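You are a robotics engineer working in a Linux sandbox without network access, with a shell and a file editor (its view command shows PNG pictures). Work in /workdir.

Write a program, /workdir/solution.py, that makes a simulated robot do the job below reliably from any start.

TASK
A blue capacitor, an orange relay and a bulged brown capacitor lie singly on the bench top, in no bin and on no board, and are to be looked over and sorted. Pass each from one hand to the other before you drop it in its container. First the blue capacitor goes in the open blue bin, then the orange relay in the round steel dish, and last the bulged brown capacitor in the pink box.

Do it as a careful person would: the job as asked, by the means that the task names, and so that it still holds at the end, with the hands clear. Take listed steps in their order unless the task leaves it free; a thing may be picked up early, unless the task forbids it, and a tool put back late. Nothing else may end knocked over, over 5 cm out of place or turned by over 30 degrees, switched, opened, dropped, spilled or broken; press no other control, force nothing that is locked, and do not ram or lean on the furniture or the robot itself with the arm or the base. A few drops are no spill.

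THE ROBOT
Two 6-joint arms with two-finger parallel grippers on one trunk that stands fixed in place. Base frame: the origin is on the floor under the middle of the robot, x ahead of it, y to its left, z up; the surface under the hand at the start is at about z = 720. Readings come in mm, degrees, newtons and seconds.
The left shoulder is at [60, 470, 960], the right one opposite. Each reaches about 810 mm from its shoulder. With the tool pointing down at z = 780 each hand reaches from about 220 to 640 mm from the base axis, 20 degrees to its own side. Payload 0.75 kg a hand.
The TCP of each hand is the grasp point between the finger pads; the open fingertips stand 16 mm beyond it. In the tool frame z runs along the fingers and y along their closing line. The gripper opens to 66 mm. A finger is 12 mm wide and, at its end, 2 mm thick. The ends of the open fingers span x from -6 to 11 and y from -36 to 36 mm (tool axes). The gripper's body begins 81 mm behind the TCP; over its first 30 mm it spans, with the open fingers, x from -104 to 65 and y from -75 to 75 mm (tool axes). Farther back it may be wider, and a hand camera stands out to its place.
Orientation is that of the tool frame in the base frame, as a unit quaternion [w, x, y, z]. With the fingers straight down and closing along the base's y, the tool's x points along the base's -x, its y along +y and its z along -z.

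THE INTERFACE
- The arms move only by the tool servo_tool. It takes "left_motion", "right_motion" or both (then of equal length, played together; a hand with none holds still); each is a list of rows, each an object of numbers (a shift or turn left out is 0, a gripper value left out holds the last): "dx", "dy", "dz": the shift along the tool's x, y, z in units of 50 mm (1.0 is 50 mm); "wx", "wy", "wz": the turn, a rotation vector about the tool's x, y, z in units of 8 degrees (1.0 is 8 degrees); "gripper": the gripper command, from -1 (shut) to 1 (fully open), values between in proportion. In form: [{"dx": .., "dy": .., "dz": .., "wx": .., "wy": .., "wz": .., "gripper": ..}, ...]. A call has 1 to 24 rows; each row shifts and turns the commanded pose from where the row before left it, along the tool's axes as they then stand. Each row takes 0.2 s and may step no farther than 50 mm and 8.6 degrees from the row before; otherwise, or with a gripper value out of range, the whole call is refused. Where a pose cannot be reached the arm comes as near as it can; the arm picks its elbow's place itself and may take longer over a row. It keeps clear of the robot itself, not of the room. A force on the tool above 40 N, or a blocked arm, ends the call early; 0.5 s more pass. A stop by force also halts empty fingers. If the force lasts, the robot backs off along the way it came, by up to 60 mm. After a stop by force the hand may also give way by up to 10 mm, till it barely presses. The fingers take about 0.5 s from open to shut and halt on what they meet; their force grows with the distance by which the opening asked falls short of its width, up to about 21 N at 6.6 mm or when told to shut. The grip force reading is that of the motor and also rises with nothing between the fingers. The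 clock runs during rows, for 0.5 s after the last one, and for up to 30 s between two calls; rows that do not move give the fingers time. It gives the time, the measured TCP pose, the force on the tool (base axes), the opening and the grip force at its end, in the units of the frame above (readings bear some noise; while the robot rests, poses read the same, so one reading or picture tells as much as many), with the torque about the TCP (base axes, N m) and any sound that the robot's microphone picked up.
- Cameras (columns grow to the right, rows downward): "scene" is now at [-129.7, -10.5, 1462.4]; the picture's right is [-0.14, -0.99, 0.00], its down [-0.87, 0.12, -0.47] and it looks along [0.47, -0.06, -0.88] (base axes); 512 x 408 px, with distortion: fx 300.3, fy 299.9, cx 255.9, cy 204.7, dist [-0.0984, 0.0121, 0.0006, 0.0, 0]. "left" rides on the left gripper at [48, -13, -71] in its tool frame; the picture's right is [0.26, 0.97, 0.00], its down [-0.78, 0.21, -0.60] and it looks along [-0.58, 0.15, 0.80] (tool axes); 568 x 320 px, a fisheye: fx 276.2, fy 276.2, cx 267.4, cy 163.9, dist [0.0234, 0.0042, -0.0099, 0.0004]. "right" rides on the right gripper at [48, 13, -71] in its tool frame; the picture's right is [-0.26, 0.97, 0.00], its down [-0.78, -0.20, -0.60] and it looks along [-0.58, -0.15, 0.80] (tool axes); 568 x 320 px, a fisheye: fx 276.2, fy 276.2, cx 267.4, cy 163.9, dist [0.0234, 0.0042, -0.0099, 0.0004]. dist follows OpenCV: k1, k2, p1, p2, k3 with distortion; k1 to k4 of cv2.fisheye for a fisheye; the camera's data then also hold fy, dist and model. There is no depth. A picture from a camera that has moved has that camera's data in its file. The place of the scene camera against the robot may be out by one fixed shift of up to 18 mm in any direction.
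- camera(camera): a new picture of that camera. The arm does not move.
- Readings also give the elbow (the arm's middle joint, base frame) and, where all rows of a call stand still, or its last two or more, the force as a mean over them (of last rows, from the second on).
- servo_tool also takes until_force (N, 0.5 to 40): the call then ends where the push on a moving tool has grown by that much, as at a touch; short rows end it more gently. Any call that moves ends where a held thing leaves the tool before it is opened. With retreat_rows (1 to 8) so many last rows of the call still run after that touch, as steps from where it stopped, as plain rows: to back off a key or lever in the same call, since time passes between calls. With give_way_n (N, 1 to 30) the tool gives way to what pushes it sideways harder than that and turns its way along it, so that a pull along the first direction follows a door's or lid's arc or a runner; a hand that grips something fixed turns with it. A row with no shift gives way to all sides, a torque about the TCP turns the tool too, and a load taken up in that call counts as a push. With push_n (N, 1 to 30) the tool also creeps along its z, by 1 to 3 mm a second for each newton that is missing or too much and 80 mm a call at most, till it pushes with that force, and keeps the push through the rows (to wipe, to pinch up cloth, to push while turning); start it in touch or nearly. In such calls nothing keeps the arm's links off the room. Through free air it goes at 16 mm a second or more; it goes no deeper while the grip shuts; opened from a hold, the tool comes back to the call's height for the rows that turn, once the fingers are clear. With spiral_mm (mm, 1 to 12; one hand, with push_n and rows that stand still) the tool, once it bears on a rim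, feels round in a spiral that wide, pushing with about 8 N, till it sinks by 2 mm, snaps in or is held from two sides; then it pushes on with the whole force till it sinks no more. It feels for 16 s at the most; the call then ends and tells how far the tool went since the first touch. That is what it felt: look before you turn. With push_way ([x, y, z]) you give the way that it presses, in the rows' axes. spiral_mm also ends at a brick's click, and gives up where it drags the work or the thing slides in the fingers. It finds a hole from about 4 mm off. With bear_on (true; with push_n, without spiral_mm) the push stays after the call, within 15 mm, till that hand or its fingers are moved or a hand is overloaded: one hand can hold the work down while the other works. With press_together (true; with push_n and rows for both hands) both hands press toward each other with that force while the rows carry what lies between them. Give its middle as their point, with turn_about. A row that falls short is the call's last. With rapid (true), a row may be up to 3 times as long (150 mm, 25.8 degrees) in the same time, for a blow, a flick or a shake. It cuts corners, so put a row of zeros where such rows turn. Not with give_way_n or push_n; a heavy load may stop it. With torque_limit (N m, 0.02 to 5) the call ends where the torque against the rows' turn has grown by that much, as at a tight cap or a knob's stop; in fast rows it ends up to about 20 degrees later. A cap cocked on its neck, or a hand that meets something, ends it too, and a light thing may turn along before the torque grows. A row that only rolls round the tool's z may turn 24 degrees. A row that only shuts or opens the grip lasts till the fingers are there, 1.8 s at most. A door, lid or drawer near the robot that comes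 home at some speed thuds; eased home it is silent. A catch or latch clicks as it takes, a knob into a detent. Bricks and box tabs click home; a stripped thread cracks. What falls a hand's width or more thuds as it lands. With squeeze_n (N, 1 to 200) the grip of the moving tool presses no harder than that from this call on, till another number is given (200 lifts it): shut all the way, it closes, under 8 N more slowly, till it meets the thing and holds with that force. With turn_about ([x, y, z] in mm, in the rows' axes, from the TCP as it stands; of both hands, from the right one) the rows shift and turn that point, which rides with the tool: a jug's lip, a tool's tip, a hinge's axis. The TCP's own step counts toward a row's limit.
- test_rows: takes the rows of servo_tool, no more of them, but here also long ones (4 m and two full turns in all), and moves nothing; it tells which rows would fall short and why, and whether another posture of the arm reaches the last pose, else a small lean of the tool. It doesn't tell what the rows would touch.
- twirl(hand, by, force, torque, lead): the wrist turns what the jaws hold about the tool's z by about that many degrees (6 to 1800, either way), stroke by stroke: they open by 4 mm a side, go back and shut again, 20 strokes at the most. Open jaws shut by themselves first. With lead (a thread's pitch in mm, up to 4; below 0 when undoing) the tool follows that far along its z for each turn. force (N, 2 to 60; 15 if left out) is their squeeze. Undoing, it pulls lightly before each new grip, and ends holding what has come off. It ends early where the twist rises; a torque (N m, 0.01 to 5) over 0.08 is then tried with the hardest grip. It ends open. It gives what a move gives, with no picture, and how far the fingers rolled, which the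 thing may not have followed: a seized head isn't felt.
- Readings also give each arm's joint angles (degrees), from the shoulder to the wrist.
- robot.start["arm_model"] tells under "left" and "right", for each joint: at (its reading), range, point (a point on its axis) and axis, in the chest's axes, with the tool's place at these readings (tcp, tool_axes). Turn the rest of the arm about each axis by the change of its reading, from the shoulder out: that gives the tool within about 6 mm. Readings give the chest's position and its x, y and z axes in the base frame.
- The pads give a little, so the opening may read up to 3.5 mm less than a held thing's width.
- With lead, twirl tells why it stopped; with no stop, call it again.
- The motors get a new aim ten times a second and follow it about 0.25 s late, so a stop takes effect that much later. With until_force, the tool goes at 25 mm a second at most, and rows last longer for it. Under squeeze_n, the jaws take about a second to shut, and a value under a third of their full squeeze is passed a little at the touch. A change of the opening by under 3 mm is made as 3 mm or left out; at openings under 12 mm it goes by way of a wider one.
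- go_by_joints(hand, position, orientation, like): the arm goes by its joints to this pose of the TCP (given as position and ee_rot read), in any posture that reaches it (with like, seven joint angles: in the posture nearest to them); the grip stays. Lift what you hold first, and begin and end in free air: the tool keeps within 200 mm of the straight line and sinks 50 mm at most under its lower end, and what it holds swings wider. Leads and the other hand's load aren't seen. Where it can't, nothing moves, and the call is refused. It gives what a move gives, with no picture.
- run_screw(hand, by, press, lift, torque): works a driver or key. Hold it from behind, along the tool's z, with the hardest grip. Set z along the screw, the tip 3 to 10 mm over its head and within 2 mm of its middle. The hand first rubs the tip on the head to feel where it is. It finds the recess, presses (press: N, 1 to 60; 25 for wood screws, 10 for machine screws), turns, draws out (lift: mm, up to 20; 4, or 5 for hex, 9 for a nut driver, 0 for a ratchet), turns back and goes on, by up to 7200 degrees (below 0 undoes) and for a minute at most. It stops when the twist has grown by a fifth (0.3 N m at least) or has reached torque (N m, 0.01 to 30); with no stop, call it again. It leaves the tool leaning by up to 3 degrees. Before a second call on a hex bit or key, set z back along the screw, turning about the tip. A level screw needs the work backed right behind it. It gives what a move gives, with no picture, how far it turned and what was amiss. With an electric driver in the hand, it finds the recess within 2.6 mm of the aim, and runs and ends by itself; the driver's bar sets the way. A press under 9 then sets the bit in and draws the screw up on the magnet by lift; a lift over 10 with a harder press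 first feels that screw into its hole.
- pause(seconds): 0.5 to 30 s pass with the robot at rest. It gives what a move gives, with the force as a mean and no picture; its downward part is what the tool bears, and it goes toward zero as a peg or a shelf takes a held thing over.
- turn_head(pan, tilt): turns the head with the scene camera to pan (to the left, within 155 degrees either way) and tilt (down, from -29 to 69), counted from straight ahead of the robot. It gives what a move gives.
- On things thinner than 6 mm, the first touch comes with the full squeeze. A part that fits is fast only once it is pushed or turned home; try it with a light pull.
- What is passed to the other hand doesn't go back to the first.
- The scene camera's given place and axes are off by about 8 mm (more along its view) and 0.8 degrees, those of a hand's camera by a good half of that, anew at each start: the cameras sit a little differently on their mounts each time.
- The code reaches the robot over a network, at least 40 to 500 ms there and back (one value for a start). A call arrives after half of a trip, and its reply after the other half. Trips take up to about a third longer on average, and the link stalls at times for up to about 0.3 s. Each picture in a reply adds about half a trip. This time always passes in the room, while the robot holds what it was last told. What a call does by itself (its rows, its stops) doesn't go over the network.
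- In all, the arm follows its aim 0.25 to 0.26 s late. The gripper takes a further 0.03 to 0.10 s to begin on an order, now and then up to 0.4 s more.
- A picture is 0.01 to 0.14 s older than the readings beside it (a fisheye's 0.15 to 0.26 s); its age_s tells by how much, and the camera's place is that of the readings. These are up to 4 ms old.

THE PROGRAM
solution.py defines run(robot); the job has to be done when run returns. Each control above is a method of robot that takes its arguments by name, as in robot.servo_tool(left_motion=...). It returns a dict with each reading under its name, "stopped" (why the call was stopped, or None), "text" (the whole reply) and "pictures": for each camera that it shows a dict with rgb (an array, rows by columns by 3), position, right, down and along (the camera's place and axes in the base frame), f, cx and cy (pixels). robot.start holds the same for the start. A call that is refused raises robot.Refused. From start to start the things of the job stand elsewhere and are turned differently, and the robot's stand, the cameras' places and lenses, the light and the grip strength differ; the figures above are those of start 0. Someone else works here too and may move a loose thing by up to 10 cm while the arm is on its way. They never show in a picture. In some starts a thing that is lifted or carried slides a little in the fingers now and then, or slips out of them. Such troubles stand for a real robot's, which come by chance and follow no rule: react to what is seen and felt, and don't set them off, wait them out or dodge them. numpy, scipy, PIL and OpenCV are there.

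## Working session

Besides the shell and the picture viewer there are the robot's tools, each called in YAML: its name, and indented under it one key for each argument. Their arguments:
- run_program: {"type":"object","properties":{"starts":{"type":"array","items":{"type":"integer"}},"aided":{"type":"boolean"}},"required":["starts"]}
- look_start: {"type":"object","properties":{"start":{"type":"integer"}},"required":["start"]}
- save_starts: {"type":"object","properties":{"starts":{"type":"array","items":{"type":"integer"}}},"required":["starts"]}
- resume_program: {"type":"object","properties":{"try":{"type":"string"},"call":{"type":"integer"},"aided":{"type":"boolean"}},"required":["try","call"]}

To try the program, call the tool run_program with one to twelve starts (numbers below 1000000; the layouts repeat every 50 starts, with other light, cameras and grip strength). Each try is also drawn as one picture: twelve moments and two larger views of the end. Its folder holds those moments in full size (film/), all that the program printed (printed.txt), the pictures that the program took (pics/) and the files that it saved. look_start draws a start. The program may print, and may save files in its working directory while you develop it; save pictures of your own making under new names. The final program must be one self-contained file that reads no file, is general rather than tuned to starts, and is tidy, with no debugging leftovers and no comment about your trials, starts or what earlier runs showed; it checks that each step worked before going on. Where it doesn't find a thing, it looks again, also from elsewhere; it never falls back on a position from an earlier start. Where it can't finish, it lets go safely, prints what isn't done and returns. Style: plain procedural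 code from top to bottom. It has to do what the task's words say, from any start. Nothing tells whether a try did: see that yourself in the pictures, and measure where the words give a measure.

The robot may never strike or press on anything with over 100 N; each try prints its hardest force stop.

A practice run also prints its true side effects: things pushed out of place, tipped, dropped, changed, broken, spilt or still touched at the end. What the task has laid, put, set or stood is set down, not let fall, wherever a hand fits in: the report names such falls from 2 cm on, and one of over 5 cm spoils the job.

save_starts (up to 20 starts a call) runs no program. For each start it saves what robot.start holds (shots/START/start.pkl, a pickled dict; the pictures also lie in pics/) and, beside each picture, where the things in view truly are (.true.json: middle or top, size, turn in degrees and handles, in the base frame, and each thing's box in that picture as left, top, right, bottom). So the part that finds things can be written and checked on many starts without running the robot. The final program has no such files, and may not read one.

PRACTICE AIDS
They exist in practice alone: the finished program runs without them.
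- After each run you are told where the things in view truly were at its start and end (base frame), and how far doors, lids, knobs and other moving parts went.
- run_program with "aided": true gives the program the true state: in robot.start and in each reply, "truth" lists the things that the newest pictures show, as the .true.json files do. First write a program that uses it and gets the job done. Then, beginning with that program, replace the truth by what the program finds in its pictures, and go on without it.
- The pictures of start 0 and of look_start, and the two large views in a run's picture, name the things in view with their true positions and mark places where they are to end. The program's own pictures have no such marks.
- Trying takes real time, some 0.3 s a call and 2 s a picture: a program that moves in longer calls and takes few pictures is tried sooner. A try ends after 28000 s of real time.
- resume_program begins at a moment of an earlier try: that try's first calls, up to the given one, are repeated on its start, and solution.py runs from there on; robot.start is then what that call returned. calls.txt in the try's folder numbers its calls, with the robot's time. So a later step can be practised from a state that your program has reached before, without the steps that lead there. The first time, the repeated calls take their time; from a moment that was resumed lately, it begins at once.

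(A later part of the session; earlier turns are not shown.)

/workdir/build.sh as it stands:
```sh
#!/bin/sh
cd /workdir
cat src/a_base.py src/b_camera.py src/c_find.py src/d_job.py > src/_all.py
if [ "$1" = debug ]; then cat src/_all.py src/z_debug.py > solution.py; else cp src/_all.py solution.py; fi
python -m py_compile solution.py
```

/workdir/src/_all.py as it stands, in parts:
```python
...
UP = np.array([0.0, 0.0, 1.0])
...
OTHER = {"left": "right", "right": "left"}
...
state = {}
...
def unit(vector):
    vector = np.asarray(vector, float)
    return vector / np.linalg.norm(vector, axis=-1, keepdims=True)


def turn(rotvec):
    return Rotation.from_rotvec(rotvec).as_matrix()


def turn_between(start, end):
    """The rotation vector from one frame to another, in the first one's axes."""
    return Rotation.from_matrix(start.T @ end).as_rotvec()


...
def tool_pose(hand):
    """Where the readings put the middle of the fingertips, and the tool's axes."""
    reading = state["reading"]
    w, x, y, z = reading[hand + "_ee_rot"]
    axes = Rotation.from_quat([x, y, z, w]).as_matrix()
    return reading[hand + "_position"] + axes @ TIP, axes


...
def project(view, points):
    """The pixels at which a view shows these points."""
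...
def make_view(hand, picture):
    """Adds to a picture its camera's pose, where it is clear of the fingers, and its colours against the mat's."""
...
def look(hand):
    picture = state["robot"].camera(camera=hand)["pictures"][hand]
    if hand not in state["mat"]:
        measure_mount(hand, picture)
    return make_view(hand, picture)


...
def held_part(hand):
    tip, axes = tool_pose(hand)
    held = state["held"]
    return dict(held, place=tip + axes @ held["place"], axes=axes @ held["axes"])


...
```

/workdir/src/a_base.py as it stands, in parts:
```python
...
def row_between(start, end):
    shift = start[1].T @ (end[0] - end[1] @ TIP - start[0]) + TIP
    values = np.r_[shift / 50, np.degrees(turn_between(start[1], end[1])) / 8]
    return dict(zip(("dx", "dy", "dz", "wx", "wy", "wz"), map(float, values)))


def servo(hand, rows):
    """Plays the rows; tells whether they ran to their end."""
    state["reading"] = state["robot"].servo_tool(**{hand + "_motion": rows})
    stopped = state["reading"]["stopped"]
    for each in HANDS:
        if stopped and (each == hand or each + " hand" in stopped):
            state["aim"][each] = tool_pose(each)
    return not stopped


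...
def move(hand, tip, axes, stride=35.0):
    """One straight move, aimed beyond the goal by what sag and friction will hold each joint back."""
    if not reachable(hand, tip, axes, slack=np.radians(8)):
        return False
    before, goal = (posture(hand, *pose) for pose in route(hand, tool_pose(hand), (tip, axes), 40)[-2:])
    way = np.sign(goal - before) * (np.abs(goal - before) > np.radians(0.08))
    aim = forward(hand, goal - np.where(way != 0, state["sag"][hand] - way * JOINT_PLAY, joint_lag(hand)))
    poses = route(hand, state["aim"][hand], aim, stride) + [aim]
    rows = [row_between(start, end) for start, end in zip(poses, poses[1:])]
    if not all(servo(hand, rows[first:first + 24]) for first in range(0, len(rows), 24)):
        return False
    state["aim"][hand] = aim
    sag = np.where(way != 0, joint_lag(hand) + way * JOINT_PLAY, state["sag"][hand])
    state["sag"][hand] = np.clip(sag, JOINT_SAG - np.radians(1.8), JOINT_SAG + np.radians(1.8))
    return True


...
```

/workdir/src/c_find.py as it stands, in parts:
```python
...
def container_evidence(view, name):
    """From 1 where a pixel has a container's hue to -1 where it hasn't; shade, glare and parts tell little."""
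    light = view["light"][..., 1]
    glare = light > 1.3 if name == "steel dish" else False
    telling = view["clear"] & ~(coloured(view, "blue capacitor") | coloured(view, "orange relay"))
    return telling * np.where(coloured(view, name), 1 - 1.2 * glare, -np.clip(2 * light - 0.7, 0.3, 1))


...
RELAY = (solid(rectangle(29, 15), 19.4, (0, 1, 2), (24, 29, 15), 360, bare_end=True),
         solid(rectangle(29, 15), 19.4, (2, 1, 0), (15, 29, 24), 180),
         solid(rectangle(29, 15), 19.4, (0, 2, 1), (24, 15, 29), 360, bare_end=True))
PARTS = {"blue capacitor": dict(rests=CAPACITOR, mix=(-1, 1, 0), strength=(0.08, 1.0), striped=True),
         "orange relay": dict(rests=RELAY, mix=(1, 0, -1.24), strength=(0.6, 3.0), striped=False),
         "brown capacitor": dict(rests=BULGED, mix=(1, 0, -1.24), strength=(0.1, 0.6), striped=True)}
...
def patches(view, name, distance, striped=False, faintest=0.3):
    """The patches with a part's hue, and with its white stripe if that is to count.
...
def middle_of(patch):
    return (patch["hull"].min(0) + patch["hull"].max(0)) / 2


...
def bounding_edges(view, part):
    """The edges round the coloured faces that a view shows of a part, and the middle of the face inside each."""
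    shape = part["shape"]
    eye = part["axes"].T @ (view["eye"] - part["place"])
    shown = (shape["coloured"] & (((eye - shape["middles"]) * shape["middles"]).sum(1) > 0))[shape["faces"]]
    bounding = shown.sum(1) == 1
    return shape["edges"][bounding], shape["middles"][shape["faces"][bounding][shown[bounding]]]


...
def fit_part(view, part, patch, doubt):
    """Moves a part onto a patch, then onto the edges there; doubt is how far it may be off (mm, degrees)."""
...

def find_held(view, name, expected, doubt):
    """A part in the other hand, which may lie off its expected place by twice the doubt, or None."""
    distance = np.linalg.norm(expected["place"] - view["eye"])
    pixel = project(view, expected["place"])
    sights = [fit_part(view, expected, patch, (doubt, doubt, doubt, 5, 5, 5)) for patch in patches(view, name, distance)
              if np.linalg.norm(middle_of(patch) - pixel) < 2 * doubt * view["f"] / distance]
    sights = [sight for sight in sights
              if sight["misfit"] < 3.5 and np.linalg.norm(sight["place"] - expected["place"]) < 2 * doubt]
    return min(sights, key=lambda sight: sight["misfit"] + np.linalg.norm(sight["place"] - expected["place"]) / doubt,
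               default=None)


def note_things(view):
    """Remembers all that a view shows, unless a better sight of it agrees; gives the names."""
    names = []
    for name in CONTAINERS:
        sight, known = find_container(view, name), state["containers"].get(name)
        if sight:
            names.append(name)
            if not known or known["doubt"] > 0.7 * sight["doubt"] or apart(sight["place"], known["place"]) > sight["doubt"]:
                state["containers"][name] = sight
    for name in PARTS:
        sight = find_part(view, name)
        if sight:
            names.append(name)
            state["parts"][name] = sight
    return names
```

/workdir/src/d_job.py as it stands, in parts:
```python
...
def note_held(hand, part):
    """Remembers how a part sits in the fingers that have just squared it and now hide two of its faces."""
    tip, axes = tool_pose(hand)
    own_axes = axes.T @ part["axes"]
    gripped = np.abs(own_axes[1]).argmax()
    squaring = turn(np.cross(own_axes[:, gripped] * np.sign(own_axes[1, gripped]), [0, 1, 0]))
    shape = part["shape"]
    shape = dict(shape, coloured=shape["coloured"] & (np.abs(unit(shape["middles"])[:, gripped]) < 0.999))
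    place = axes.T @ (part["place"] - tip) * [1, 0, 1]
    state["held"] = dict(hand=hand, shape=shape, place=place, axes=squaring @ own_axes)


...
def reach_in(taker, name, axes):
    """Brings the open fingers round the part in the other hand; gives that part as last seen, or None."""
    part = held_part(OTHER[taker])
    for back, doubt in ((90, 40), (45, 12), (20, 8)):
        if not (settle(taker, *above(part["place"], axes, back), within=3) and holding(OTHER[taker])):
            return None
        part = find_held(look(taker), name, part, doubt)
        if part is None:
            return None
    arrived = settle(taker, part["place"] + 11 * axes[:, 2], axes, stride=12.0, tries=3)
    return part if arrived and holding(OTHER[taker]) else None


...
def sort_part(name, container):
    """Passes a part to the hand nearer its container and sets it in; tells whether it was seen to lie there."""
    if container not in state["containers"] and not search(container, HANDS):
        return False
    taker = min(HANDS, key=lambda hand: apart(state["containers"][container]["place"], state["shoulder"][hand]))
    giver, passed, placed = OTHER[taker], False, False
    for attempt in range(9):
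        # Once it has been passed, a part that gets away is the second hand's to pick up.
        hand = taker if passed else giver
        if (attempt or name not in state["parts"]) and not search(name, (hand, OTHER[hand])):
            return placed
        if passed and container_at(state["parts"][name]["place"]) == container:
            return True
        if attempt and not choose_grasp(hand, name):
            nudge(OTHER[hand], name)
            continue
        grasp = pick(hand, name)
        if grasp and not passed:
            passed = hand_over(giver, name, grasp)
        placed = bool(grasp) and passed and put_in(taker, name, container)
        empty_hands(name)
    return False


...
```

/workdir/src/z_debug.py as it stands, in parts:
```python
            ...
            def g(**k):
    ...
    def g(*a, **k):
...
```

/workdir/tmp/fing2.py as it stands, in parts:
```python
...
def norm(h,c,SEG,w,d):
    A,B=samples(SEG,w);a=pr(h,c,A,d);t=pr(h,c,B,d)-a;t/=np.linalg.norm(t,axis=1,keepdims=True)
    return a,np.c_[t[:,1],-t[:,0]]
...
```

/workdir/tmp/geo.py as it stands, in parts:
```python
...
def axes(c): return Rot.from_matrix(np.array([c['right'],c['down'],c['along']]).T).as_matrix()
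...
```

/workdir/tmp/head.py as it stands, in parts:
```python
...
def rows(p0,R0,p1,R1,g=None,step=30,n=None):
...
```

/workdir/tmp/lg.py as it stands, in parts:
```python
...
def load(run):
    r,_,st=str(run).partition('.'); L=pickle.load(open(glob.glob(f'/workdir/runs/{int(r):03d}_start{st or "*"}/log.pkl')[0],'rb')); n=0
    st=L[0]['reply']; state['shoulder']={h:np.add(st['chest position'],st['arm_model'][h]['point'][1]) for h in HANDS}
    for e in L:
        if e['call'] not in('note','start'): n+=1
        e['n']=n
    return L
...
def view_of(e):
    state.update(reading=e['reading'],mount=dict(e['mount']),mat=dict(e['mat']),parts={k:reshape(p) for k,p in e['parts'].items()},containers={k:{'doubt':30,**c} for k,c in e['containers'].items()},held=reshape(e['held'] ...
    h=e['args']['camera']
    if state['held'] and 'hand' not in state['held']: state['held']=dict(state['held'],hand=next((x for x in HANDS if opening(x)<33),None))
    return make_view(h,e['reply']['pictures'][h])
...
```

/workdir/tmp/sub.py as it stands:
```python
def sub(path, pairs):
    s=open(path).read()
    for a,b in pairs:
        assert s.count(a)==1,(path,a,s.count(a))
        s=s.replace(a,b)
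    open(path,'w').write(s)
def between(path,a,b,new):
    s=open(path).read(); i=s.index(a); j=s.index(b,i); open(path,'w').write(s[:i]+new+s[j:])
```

View /workdir/tmp/a.png

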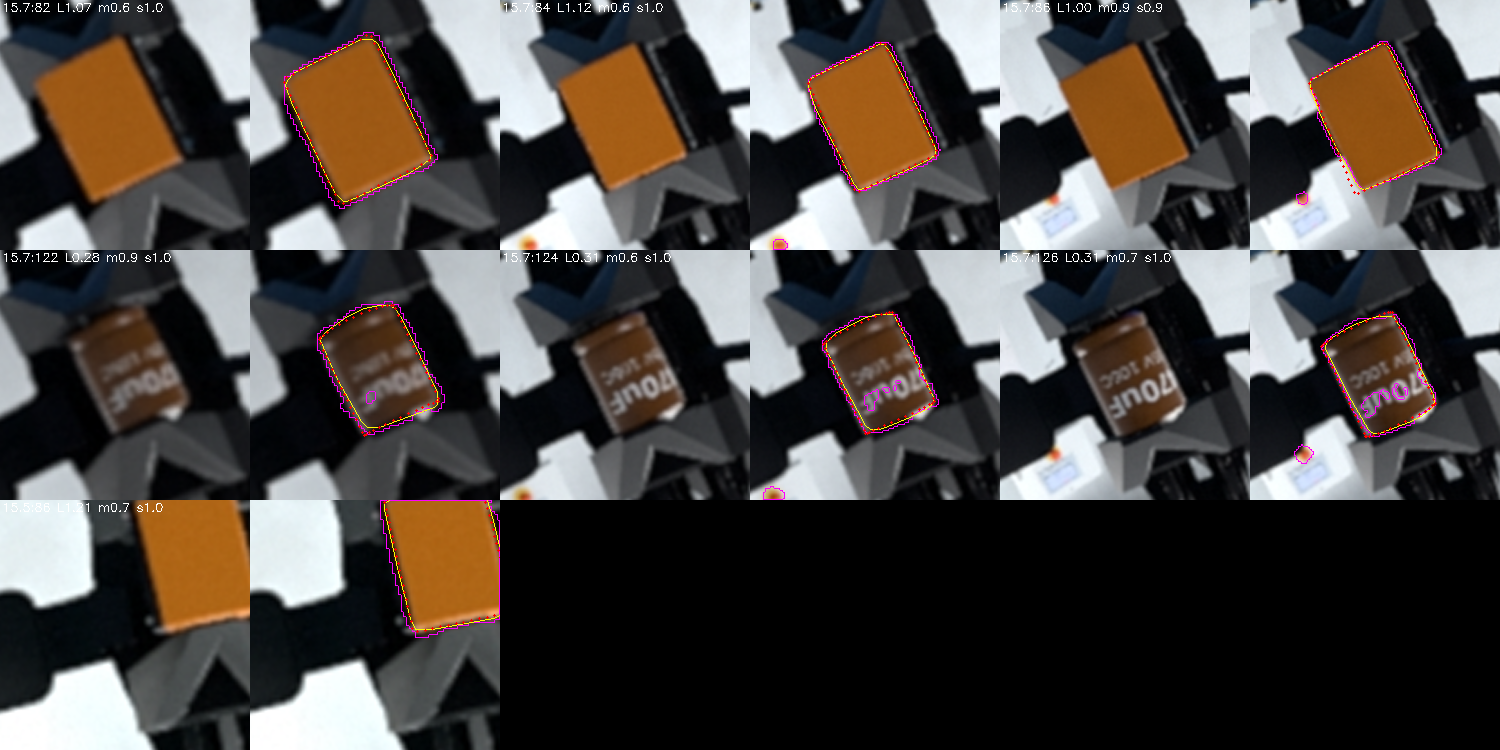

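```bash
cd /workdir; cat > tmp/own2.py <<'EOF'
exec(open('/workdir/tmp/lg.py').read().split("if __name__")[0])
for run in sys.argv[1].split(','):
  L=load(run)
  for i,e in enumerate(L):
    if e['call']=='camera' and e['stack'][-1:]==['reach_in'] and L[i+1]['args'][0].startswith(sys.argv[2]):
        v=view_of(e); h=e['args']['camera']; k=L[i+1]['result']; tip,axes=tool_pose(h); g=held_part(OTHER[h]); d=np.linalg.norm(k['place']-v['eye'])
        extra=''
        if e['reply'].get('truth'):
            t=min(e['reply']['truth'],key=lambda t:np.linalg.norm(np.array(t.get('centre',[0,0,0]))-tip)); extra=f"true {np.array(t['centre'])}"
        print(run,e['n'],'tip',tip,'giver',g['place'],'est',k['place'],'d%.0f'%d,'rot',np.degrees(turn_between(g['axes'],k['axes'])),'m%.1f'%k['misfit'],extra)
EOF
python tmp/own2.py 15.7,15.5,15.2,13.0 or; python tmp/own2.py 15.7,15.5,15.2 br;  python tmp/own2.py 15.7,15.5,15.2 bl
```

```text
15.7 82 tip [ 335.9 -108.7  871.8] giver [335.5 -18.  871.1] est [336.2 -35.4 868.4] d162 rot [-18.1   2.  -12.8] m0.6 true [332. -18. 870.]
15.7 84 tip [336.3 -81.2 869.6] giver [335.5 -18.2 871.3] est [336.1 -31.  869.4] d140 rot [-19.3  -0.3 -13.1] m0.6 true [332. -18. 870.]
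15.7 86 tip [335.8 -51.7 869.3] giver [335.5 -18.3 871.3] est [335.7 -28.6 870.3] d114 rot [-22.6  -1.  -12.7] m0.9 true [332. -18. 870.]
15.5 86 tip [ 334.7 -110.3  875.4] giver [333.  -19.2 872.2] est [314.7 -31.7 863.1] d164 rot [13.9  0.5  1.2] m0.7 true [332. -19. 871.]
15.5 88 tip [314.  -77.5 863.6] giver [332.9 -19.1 872. ] est [312.8 -24.4 863.5] d140 rot [16.9 -1.8  0.5] m1.6 true [332. -19. 871.]
15.5 90 tip [312.4 -46.1 863.3] giver [332.8 -18.7 871.8] est [315.1 -14.6 864. ] d120 rot [  2.  -10.6   1. ] m0.4 true [332. -19. 870.]
15.2 119 tip [ 335.7 -112.9  874.7] giver [334.1 -20.7 874. ] est [357.1 -19.6 883.9] d194 rot [  0.4 -16.3   2.2] m0.8 true [345. -15. 876.]
15.2 121 tip [356.  -67.1 882.6] giver [334.2 -20.9 874.2] est [355.6 -18.4 882.9] d146 rot [  0.2 -13.6   2.1] m0.5 true [345. -15. 876.]
15.2 123 tip [355.1 -38.2 883.3] giver [334.2 -21.1 874.3] est [355.2 -18.4 882.8] d118 rot [  1.4 -13.7   1.9] m0.4 true [346. -15. 876.]
13.0 74 tip [ 377.7 -124.8  895.7] giver [378.  -37.4 875.7] est [365.5 -48.9 866.2] d166 rot [-8.4 -0.5  3.5] m2.6 
13.0 76 tip [365.3 -93.5 874.7] giver [378.2 -37.3 875.8] est [365.4 -39.6 865.9] d145 rot [-8.1 -0.1  2.2] m1.8 
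13.0 78 tip [365.4 -57.  869.6] giver [378.4 -37.5 875.9] est [369.5 -27.3 867.9] d123 rot [-1.4 -0.4  1.2] m0.4 
15.7 122 tip [334.4 -88.4 875.3] giver [333.2   3.5 872.9] est [331.7  -3.8 871.4] d173 rot [  2.4   2.  -11.6] m0.9 true [328.   8. 872.]
15.7 124 tip [331.8 -48.8 871.8] giver [332.9   3.7 872.4] est [331.    0.4 872.1] d139 rot [  3.1   1.4 -11.9] m0.6 true [328.   8. 872.]
15.7 126 tip [330.  -20.2 872.6] giver [332.7   3.7 872.2] est [330.3   1.5 872.5] d112 rot [  3.1   1.3 -12.3] m0.7 true [328.   8. 872.]
15.5 128 tip [334.6 -93.  873.9] giver [333.6  -2.8 873.2] est [306.9  26.6 866. ] d205 rot [0.1 2.1 4.1] m1.9 true [328.   5. 874.]
15.5 130 tip [307.  -19.7 866. ] giver [333.6  -2.9 873.4] est [312.3  13.7 868.9] d123 rot [ -0.1 -14.1   0.8] m0.7 true [328.   5. 874.]
15.5 132 tip [311.7  -7.  869.1] giver [333.6  -3.  873.5] est [312.8  10.9 868.4] d106 rot [ -0.3 -13.2   0.6] m0.8 true [328.   5. 874.]
15.2 185 tip [334.6 -92.  873.4] giver [336.1  -0.9 872.8] est [358.2  13.1 885.5] d206 rot [ 0.3 -4.2  4.7] m1.2 true [344.  12. 876.]
15.2 188 tip [357.9 -33.  885.1] giver [336.   -1.2 872.8] est [353.8   4.9 882. ] d134 rot [ 0.3 -6.4  5.1] m0.9 true [344.  12. 876.]
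15.2 190 tip [354.3 -14.9 880.7] giver [335.8  -1.2 872.8] est [354.    9.  883.1] d122 rot [ 0.3 -6.5  4.7] m0.9 true [344.  12. 876.]
15.7 30 tip [355.5  25.6 874. ] giver [355.  -65.1 873. ] est [358.1 -65.6 874.5] d184 rot [ -0.3 -10.7 -10.9] m0.5 true [354. -65. 873.]
15.7 32 tip [358.2 -18.9 874.4] giver [354.9 -64.8 873.2] est [356.7 -65.  874.8] d139 rot [ -0.5  -8.7 -11.2] m0.4 true [354. -65. 873.]
15.7 34 tip [356.  -44.7 874.7] giver [355.  -64.6 873.3] est [355.9 -65.  874.9] d114 rot [-0.4 -8.5 -9.6] m0.4 true [354. -64. 873.]
15.5 30 tip [374.2 146.1 875.8] giver [373.1  56.3 874.8] est [391.   54.6 880.9] d196 rot [ 0.   3.5 -1.7] m0.7 true [388.  53. 881.]
15.5 32 tip [391.5 101.2 882.1] giver [373.2  56.5 874.9] est [390.9  53.7 882.2] d150 rot [-0.   3.4 -1.8] m0.5 true [388.  53. 881.]
15.5 34 tip [390.3  74.2 881.5] giver [373.3  56.7 875. ] est [389.8  52.2 882.4] d126 rot [ 0.  -2.6 -1.9] m0.6 true [388.  53. 881.]
15.2 34 tip [375.  145.4 872.3] giver [374.6  54.4 870.2] est [353.1  42.4 862.1] d200 rot [ 0.1 14.6  4.3] m0.7 true [368.  57. 864.]
15.2 36 tip [351.7  88.9 863.3] giver [374.9  54.6 870.4] est [357.2  48.7 863.5] d140 rot [ 0.2 16.1  1.5] m0.7 true [368.  57. 864.]
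15.2 38 tip [356.5  67.9 864.6] giver [375.   54.8 870.4] est [358.2  50.  863.1] d118 rot [ 0.1 17.2  1.7] m0.9 true [368.  58. 864.]
```

```bash
cd /workdir; cat > tmp/own3.py <<'EOF'
exec(open('/workdir/tmp/lg.py').read().split("if __name__")[0])
import copy
cases=[]
for run in '15.7,15.2,15.5,14.2,14.5,14.6,14.7,13.3,13.13,13.0'.split(','):
  L=load(run); seq=[]; want=None
  for i,e in enumerate(L):
    if e['call']=='camera' and e['stack'][-1:]==['reach_in']:
        v=view_of(e); name=L[i+1]['args'][0]; h=e['args']['camera']; seq.append((v,held_part(OTHER[h]),dict(state)))
    if e['call']=='note' and e['name']=='reach_in':
        j=i-1
        while L[j]['call']=='note': j-=1
        state['reading']=L[j]['reply']; final=tool_pose(h)
    if e['call']=='note' and e['name']=='hand_over': want=e['result']; 
    if e['call']=='camera' and want and e['held']:
        v=view_of(e); h=e['args']['camera']; held=state['held']; state['held']=None; v=make_view(h,e['reply']['pictures'][h]); state['held']=held
        k=find_held(v,name,held_part(h),10); tip,axes=tool_pose(h)
        cases.append(dict(run=run,name=name,seq=seq[-3:],final=final,own=k and axes.T@(k['place']-tip),ownview=(v,held_part(h),dict(state))))
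        want=None; seq=[]
pickle.dump(cases,open('/workdir/tmp/cases.pkl','wb'))
EOF
python tmp/own3.py; cat > tmp/own4.py <<'EOF'
exec(open('/workdir/tmp/lg.py').read().split("if __name__")[0])
cases=pickle.load(open('/workdir/tmp/cases.pkl','rb'))
def fh(view,name,expected,doubt,rot,anchor):
    distance = np.linalg.norm(expected["place"] - view["eye"]); pixel = project(view, expected["place"])
    s=[fit_part(view, dict(expected,axes=anchor) if anchor is not None else expected, patch, (doubt, doubt, doubt, *rot)) for patch in patches(view, name, distance) if np.linalg.norm(middle_of(patch) - pixel) < 2 * doubt * view["f"] / distance]
    return min(s,key=lambda k:k['misfit']+np.linalg.norm(k['place']-expected['place'])/doubt,default=None)
def variant(c,mode,rot,anch):
    part=dict(c['seq'][0][1]); base=RELAY[0]
    if mode=='full': part['shape']=base
    if mode=='band':
        sh=dict(base); ed=sh['edges'].copy(); mid=sh['middles'].copy()
        ed[...,2]=np.minimum(ed[...,2],-3.5); part['shape']=dict(sh,edges=ed)
    a0=part['axes']; out=[]
    for (v,g,st),doubt in zip(c['seq'],(40,12,8)):
        state.update(st); k=fh(v,c['name'],part,doubt,rot,a0 if anch else None)
        if k is None: out.append('none'); continue
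        part=k; z=(c['final'][1].T@(k['place']-c['final'][0]))[2]; out.append('%5.1f'%z)
    return ' '.join(out)+' m%.1f'%part['misfit']
for c in cases:
    if c['name'][0]!='o': continue
    print('%-5s own %5.1f'%(c['run'],c['own'][2] if c['own'] is not None else np.nan),'|',' | '.join(variant(c,*a) for a in (('cur',(5,5,5),0),('cur',(2,2,2),1),('full',(5,5,5),0),('band',(5,5,5),0),('band',(3,3,3),1))))
EOF
python tmp/own4.py
```

```text
Traceback (most recent call last):
  File "/workdir/tmp/own3.py", line 12, in <module>
    state['reading']=L[j]['reply']; final=tool_pose(h)
                                          ~~~~~~~~~^^^
  File "<string>", line 112, in tool_pose
KeyError: 'right_ee_rot'
Traceback (most recent call last):
  File "/workdir/tmp/own4.py", line 2, in <module>
    cases=pickle.load(open('/workdir/tmp/cases.pkl','rb'))
                      ~~~~^^^^^^^^^^^^^^^^^^^^^^^^^^^^^^^
FileNotFoundError: [Errno 2] No such file or directory: '/workdir/tmp/cases.pkl'
```

```bash
cd /workdir; sed -i "s/while L\[j\]\['call'\]=='note': j-=1/while L[j]['call']!='servo_tool': j-=1/" tmp/own3.py; python tmp/own3.py;python tmp/own4.py
```

```text
15.7  own  -0.8 | -16.8 -12.8 -10.6 m0.9 |  -7.8  -5.1  -2.6 m0.5 | -18.1 -14.6  -8.8 m1.5 | -18.1 -14.5  -9.1 m1.6 | -18.0  -5.5  -3.6 m0.5
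15.2  own -12.7 | -12.1 -10.8 -10.7 m0.4 | -12.3 -11.3 -11.0 m0.4 | -12.1 -10.8 -10.7 m0.4 | -12.7 -11.3 -10.8 m1.0 | -12.9 -11.0 -10.8 m1.0
15.5  own  -9.0 | -28.3 -21.2 -11.8 m0.4 | -28.4 -12.7 -11.9 m0.4 | -28.0 -17.1 -11.9 m0.4 | -28.1 -12.3 -11.8 m0.9 | -27.9 -12.4 -11.8 m0.9
14.2  own -11.2 | -10.6  -9.1  -8.9 m0.4 | -10.6  -9.7  -9.2 m0.4 | -10.6  -9.1  -8.9 m0.4 | -10.4 -10.2  -9.0 m1.0 | -10.2  -9.9  -9.3 m1.0
14.5  own  -6.1 | -18.8 -13.7  -8.1 m1.3 | -18.7  -4.1  -3.6 m0.3 | -18.2  -4.1  -3.5 m0.4 | -18.9  -3.5  -3.3 m0.9 | -18.6  -3.6  -3.3 m0.9
14.6  own   nan | -16.0 -10.4  -7.7 m1.3 |  -5.1  -8.6  -8.0 m1.4 |  -2.1  -1.0  -1.0 m0.3 |  -2.1 -10.1  -7.5 m1.3 |  -2.2 -10.4  -7.6 m1.3
14.7  own  -4.0 | -13.9  -9.7  -8.1 m0.9 |   0.2  -2.0   2.3 m0.5 | -15.2 -11.4  -5.7 m1.6 | -15.2 -11.4  -5.7 m1.6 | -15.3   2.1   2.3 m0.5
13.3  own  -4.0 | -16.2 -12.5  -7.7 m1.4 | -15.9 -12.4  -7.7 m1.5 | -16.2 -12.5  -7.7 m1.4 | -16.2 -12.1  -7.6 m1.4 | -16.3 -12.5  -7.7 m1.5
13.13 own -11.0 | -26.8 -20.4 -16.0 m0.6 | -26.6 -20.5  -9.2 m0.4 | -25.5 -10.3  -9.0 m0.4 | -25.6  -8.8  -9.1 m0.7 | -25.6 -20.6  -9.6 m0.6
13.0  own -10.3 | -28.7 -19.9  -8.5 m0.4 | -14.7 -19.4  -8.6 m0.4 | -11.7 -11.1  -8.7 m0.4 | -10.6  -7.1 -14.4 m0.9 | -10.8  -7.9 -14.6 m0.9
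```

```bash
cd /workdir; cat > tmp/own4.py <<'EOF'
exec(open('/workdir/tmp/lg.py').read().split("if __name__")[0])
cases=pickle.load(open('/workdir/tmp/cases.pkl','rb'))
def fh(view,name,expected,doubt,rot,a0,pivots,flips):
    distance = np.linalg.norm(expected["place"] - view["eye"]); pixel = project(view, expected["place"])
    s=[dict(fit_part(view, dict(expected,axes=turn(np.radians(p)*UP)@a0@turn(np.radians(f)*UP)), patch, (doubt, doubt, doubt, *rot)),pf=(p,f)) for patch in patches(view, name, distance) if np.linalg.norm(middle_of(patch) - pixel) < 2 * doubt * view["f"] / distance for p in pivots for f in (range(0,expected['shape']['period'],180) if flips else [0])]
    return min(s,key=lambda k:k['misfit']+0.1*np.linalg.norm(k['place']-expected['place'])/doubt,default=None)
def variant(c,mode,rot,piv,flips):
    part=dict(c['seq'][0][1]); base=PARTS[c['name']]['rests'][0]
    if mode=='full': part['shape']=base
    if mode=='new': part['shape']=dict(base,coloured=part['shape']['coloured'])
    a0=part['axes']; out=[]
    for (v,g,st),doubt in zip(c['seq'],(40,12,8)):
        state.update(st); k=fh(v,c['name'],part,doubt,rot,a0,piv,flips)
        if k is None: out.append('none'); continue
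        part=k; z=(c['final'][1].T@(k['place']-c['final'][0]))[2]; out.append('%5.1f'%z)
    return ' '.join(out)+' m%.1f %3d %3d'%(part['misfit'],*part['pf'])
for c in cases:
    if c['name'][:2]!=sys.argv[1]: continue
    print('%-5s own %5.1f'%(c['run'],c['own'][2] if c['own'] is not None else np.nan),'|',' | '.join(variant(c,*a) for a in (('new',(3,8,5),(0,),1),('new',(3,8,5),(-15,0,15),1),('full',(3,8,5),(-15,0,15),1),('new',(2,8,3),(-12,0,12),0))))
EOF
python tmp/own4.py or; python tmp/own4.py br;  python tmp/own4.py bl
```

```text
15.7  own  -0.8 |  -4.6  -3.7  -2.6 m0.5   0 180 |  -3.6  -3.3  -2.2 m0.3 -15   0 |  -3.6  -3.3  -2.2 m0.3 -15   0 |  -3.4  -3.4  -3.4 m0.5   0   0
15.2  own -12.7 | -12.1 -11.3 -10.8 m0.4   0   0 | -11.2 -11.3 -10.8 m0.4   0   0 | -11.2 -11.3 -10.8 m0.4   0   0 | -12.2 -11.1 -10.8 m0.4  12   0
15.5  own  -9.0 | -28.4 -12.5 -11.8 m0.4   0   0 | -15.9 -12.5 -11.8 m0.4   0   0 | -14.2 -12.5 -11.8 m0.4   0   0 | -28.3 -12.5 -11.9 m0.4   0   0
14.2  own -11.2 | -10.6  -9.5  -9.0 m0.4   0   0 |  -9.5  -9.5  -9.0 m0.4   0   0 |  -9.5  -9.5  -9.0 m0.4   0   0 | -10.6  -9.4  -9.0 m0.4  12   0
14.5  own  -6.1 | -18.8  -4.1  -3.6 m0.4   0   0 | -18.7  -4.1  -3.2 m0.3  15   0 |  -4.7  -4.1  -3.2 m0.3  15   0 | -18.8  -3.7  -3.6 m0.3   0   0
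14.6  own   nan | -16.1 -10.5  -7.7 m1.3   0 180 | -16.1 -10.3   0.8 m0.6 -15   0 |  -2.3 -10.0   0.7 m0.6 -15   0 | -16.2 -10.6  -7.7 m1.3  12   0
14.7  own  -4.0 |  -0.4   0.5   1.3 m0.4   0 180 |   0.3   1.8   1.9 m0.3 -15   0 |   0.3   1.8   1.9 m0.3 -15   0 |   0.5   1.6   1.9 m0.4 -12   0
13.3  own  -4.0 | -16.1 -12.3  -7.5 m1.4   0 180 | -16.1   1.0   0.6 m0.7 -15 180 |  -2.5  -0.8   0.6 m0.7 -15   0 | -16.1   0.1  -7.4 m1.4  12   0
13.13 own -11.0 | -26.4 -20.6  -9.1 m0.4   0   0 | -26.8 -10.3  -9.8 m0.3 -15 180 | -15.2 -10.4  -9.8 m0.3 -15 180 | -25.8 -20.2  -9.1 m0.4   0   0
13.0  own -10.3 | -28.9 -19.7  -8.6 m0.4   0 180 | -26.9 -19.3  -8.5 m0.4   0 180 | -12.2 -10.6  -8.6 m0.4   0 180 | -13.4 -19.4  -8.7 m0.4   0   0
15.7  own   nan | -15.9 -12.3 -11.0 m0.7   0 180 | -15.9 -12.3 -10.8 m0.7 -15 180 | -15.5 -12.4 -10.8 m0.7 -15 180 | -15.8 -12.2 -11.0 m0.7 -12   0
15.2  own   nan | -13.2 -15.3 -10.9 m0.9   0   0 | -13.2 -12.0  -8.4 m0.9  15   0 | -13.2 -12.0  -8.4 m0.9  15   0 |  -7.2 -11.8  -9.4 m0.9  12   0
15.5  own   nan |  -9.7  -8.4 -11.5 m0.7   0   0 |  -3.4  -8.6 -11.5 m0.7   0   0 |  -3.4  -8.6 -11.5 m0.7   0   0 |  -3.5  -9.1 -11.8 m0.8   0   0
14.2  own -13.2 |  -6.7 -10.0  -3.9 m0.7   0   0 |  -6.7  -2.1  -3.1 m0.6  15   0 |  -6.7  -2.1  -3.1 m0.6  15   0 |  -0.9  -3.7  -4.1 m0.6  12   0
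14.5  own  -9.6 |  -3.7  -0.8  -4.3 m0.7   0   0 |  -4.8  -0.7  -4.5 m0.7   0   0 |  -4.8  -0.7  -4.5 m0.7   0   0 |  -9.0  -1.3  -4.5 m0.8   0   0
14.6  own  -8.4 |  -0.1  -0.2  -4.1 m1.0   0   0 |   3.8   3.1  -3.2 m0.9  15   0 |   3.8   3.1  -3.2 m0.9  15   0 |  10.6   1.1  -2.5 m0.8  12   0
13.3  own  -6.0 |  -8.4   1.8  -0.2 m0.7   0   0 |   3.3   3.3   2.0 m0.6   0   0 |   3.3   3.3   2.0 m0.6   0   0 |   1.1   1.5  -0.1 m0.7   0   0
13.13 own -11.4 |  -1.4  -1.7  -3.1 m0.5   0   0 |  -1.4   0.6  -3.0 m0.6   0   0 |  -1.4   0.6  -3.0 m0.6   0   0 |  -3.5  -1.5  -3.0 m0.5   0   0
13.0  own  -4.2 | -14.6  -9.3  -4.5 m0.5   0   0 | -13.9  -8.9  -4.6 m0.5   0   0 |  -7.6  -3.9  -4.7 m0.5  15   0 | -14.4  -9.0  -4.4 m0.5   0   0
15.7  own   nan | -12.2 -15.5 -12.9 m0.4   0   0 | -12.2 -13.5 -13.3 m0.4 -15   0 | -12.2 -13.5 -13.3 m0.4 -15   0 | -11.3 -12.2 -12.0 m0.4 -12   0
15.2  own   nan |  -2.7  -7.7  -9.5 m0.4   0   0 |  -3.4  -7.1  -9.4 m0.4 -15   0 |  -3.4  -7.1  -9.4 m0.4 -15   0 |  -4.6  -7.1  -9.4 m0.4 -12   0
15.5  own   nan | -12.7 -10.7 -10.1 m0.6   0   0 | -12.7  -8.7  -9.7 m0.6   0   0 | -12.7  -8.7  -9.7 m0.6   0   0 | -13.3  -9.5  -9.0 m0.6 -12   0
14.2  own   nan |  -6.5  -5.3  -7.9 m0.4   0   0 |  -2.9  -4.6  -7.8 m0.4 -15   0 |  -2.9  -4.6  -7.8 m0.4 -15   0 |  -3.1  -4.4  -7.6 m0.4 -12   0
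14.5  own   nan | -11.8  -7.9  -8.1 m0.5   0   0 |  -8.7  -7.9  -8.1 m0.5   0   0 |  -8.7  -7.9  -8.1 m0.5   0   0 |  -8.5  -8.2  -7.8 m0.5 -12   0
14.6  own   nan |  -7.8  -4.9  -6.7 m0.4   0   0 |  -7.8  -4.8  -6.3 m0.4 -15   0 |  -7.8  -4.8  -6.3 m0.4 -15   0 |  -8.2  -4.5  -6.6 m0.4   0   0
14.7  own   nan |  -7.6 -10.4 -10.2 m0.5   0   0 |  -8.4  -8.6  -8.6 m0.4  15   0 |  -8.4  -8.6  -8.6 m0.4  15   0 |  -5.5  -9.9  -8.7 m0.4  12   0
13.3  own   nan |  -5.6  -6.0  -8.2 m0.4   0   0 |   1.0  -5.6  -8.1 m0.4 -15   0 |   1.0  -5.6  -8.1 m0.4 -15   0 |  -0.9  -4.7  -8.1 m0.3 -12   0
13.13 own   nan |  -5.8  -4.5  -4.9 m0.4   0   0 |  -5.6  -3.5  -4.9 m0.4 -15   0 |  -5.6  -3.5  -4.9 m0.4 -15   0 |  -5.9  -3.7  -4.7 m0.4 -12   0
13.0  own   nan |  -7.5  -6.8  -7.8 m0.4   0   0 |  -7.5  -6.3  -7.9 m0.2 -15   0 |  -7.5  -6.3  -7.9 m0.2 -15   0 |  -8.6  -6.2  -7.9 m0.3  12   0
```

```bash
cd /workdir; cat > tmp/e.py <<'EOF'
exec(open('/workdir/tmp/sub.py').read())
between('src/c_find.py','def find_held(','def note_things(','''def find_held(view, name, expected, doubt):
    """A part in the other hand, which may have pivoted and lie off its expected place by twice the doubt, or None."""
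    distance = np.linalg.norm(expected["place"] - view["eye"])
    pixel = project(view, expected["place"])
    turns = [turn(np.radians(pivot) * UP) @ expected["axes"] @ turn(np.radians(flip) * UP)
             for pivot in (-15, 0, 15) for flip in range(0, expected["shape"]["period"], 180)]
    sights = [fit_part(view, dict(expected, axes=axes), patch, (doubt, doubt, doubt, 3, 8, 5))
              for patch in patches(view, name, distance) for axes in turns
              if np.linalg.norm(middle_of(patch) - pixel) < 2 * doubt * view["f"] / distance]

    def offset(sight):
        return np.linalg.norm(sight["place"] - expected["place"]) / doubt

    sights = [sight for sight in sights if sight["misfit"] < 3.5 and offset(sight) < 2]
    return min(sights, key=lambda sight: sight["misfit"] + 0.1 * offset(sight), default=None)


''')
sub('src/d_job.py',[('''    """Remembers how a part sits in the fingers that have just squared it and now hide two of its faces."""''','''    """Remembers how a part sits in the fingers that have just centred and squared it."""'''),
('''    shape = part["shape"]
    shape = dict(shape, coloured=shape["coloured"] & (np.abs(unit(shape["middles"])[:, gripped]) < 0.999))
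''',''),("hand=hand, shape=shape, place","hand=hand, shape=part[\"shape\"], place"),
('''    part = held_part(OTHER[taker])
    for back, doubt in ((90, 40), (45, 12), (20, 8)):''','''    part = expected = held_part(OTHER[taker])
    for back, doubt in ((90, 40), (45, 12), (20, 8)):'''),
("find_held(look(taker), name, part, doubt)","find_held(look(taker), name, dict(expected, place=part[\"place\"]), doubt)")])
EOF
cat tmp/sub.py; python tmp/e.py; ./build.sh debug; grep -n "def find_held" -A22 src/c_find.py | tail -8
```

```text
def sub(path, pairs):
    s=open(path).read()
    for a,b in pairs:
        assert s.count(a)==1,(path,a,s.count(a))
        s=s.replace(a,b)
    open(path,'w').write(s)
def between(path,a,b,new):
    s=open(path).read(); i=s.index(a); j=s.index(b,i); open(path,'w').write(s[:i]+new+s[j:])
272-
273-
274-def note_things(view):
275-    """Remembers all that a view shows, unless a better sight of it agrees; gives the names."""
276-    names = []
277-    for name in CONTAINERS:
278-        sight, known = find_container(view, name), state["containers"].get(name)
279-        if sight:
```

```bash
cd /workdir; cat > tmp/e.py <<'EOF'
exec(open('/workdir/tmp/sub.py').read())
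sub('src/a_base.py',[('''    state["reading"] = state["robot"].servo_tool(**{hand + "_motion": rows})
''','''    try:
        state["reading"] = state["robot"].servo_tool(**{hand + "_motion": rows})
    except state["robot"].Refused:
        return False
'''),
('''    rows = [row_between(start, end) for start, end in zip(poses, poses[1:])]
    if not all(servo(hand, rows[first:first + 24]) for first in range(0, len(rows), 24)):
        return False
    state["aim"][hand] = aim
''','''    for first in range(0, len(poses) - 1, 24):
        stretch = poses[first:first + 25]
        if not servo(hand, [row_between(start, end) for start, end in zip(stretch, stretch[1:])]):
            return False
        state["aim"][hand] = stretch[-1]
''')])
sub('src/d_job.py',[('''            return placed
''','''            if placed:
                print("The %s was set in the %s, but does not show there now." % (name, container))
            return placed
'''),('tells whether it was seen to lie there.','tells whether that was done.')])
EOF
python tmp/e.py; ./build.sh debug
```

```text
(no output)
```

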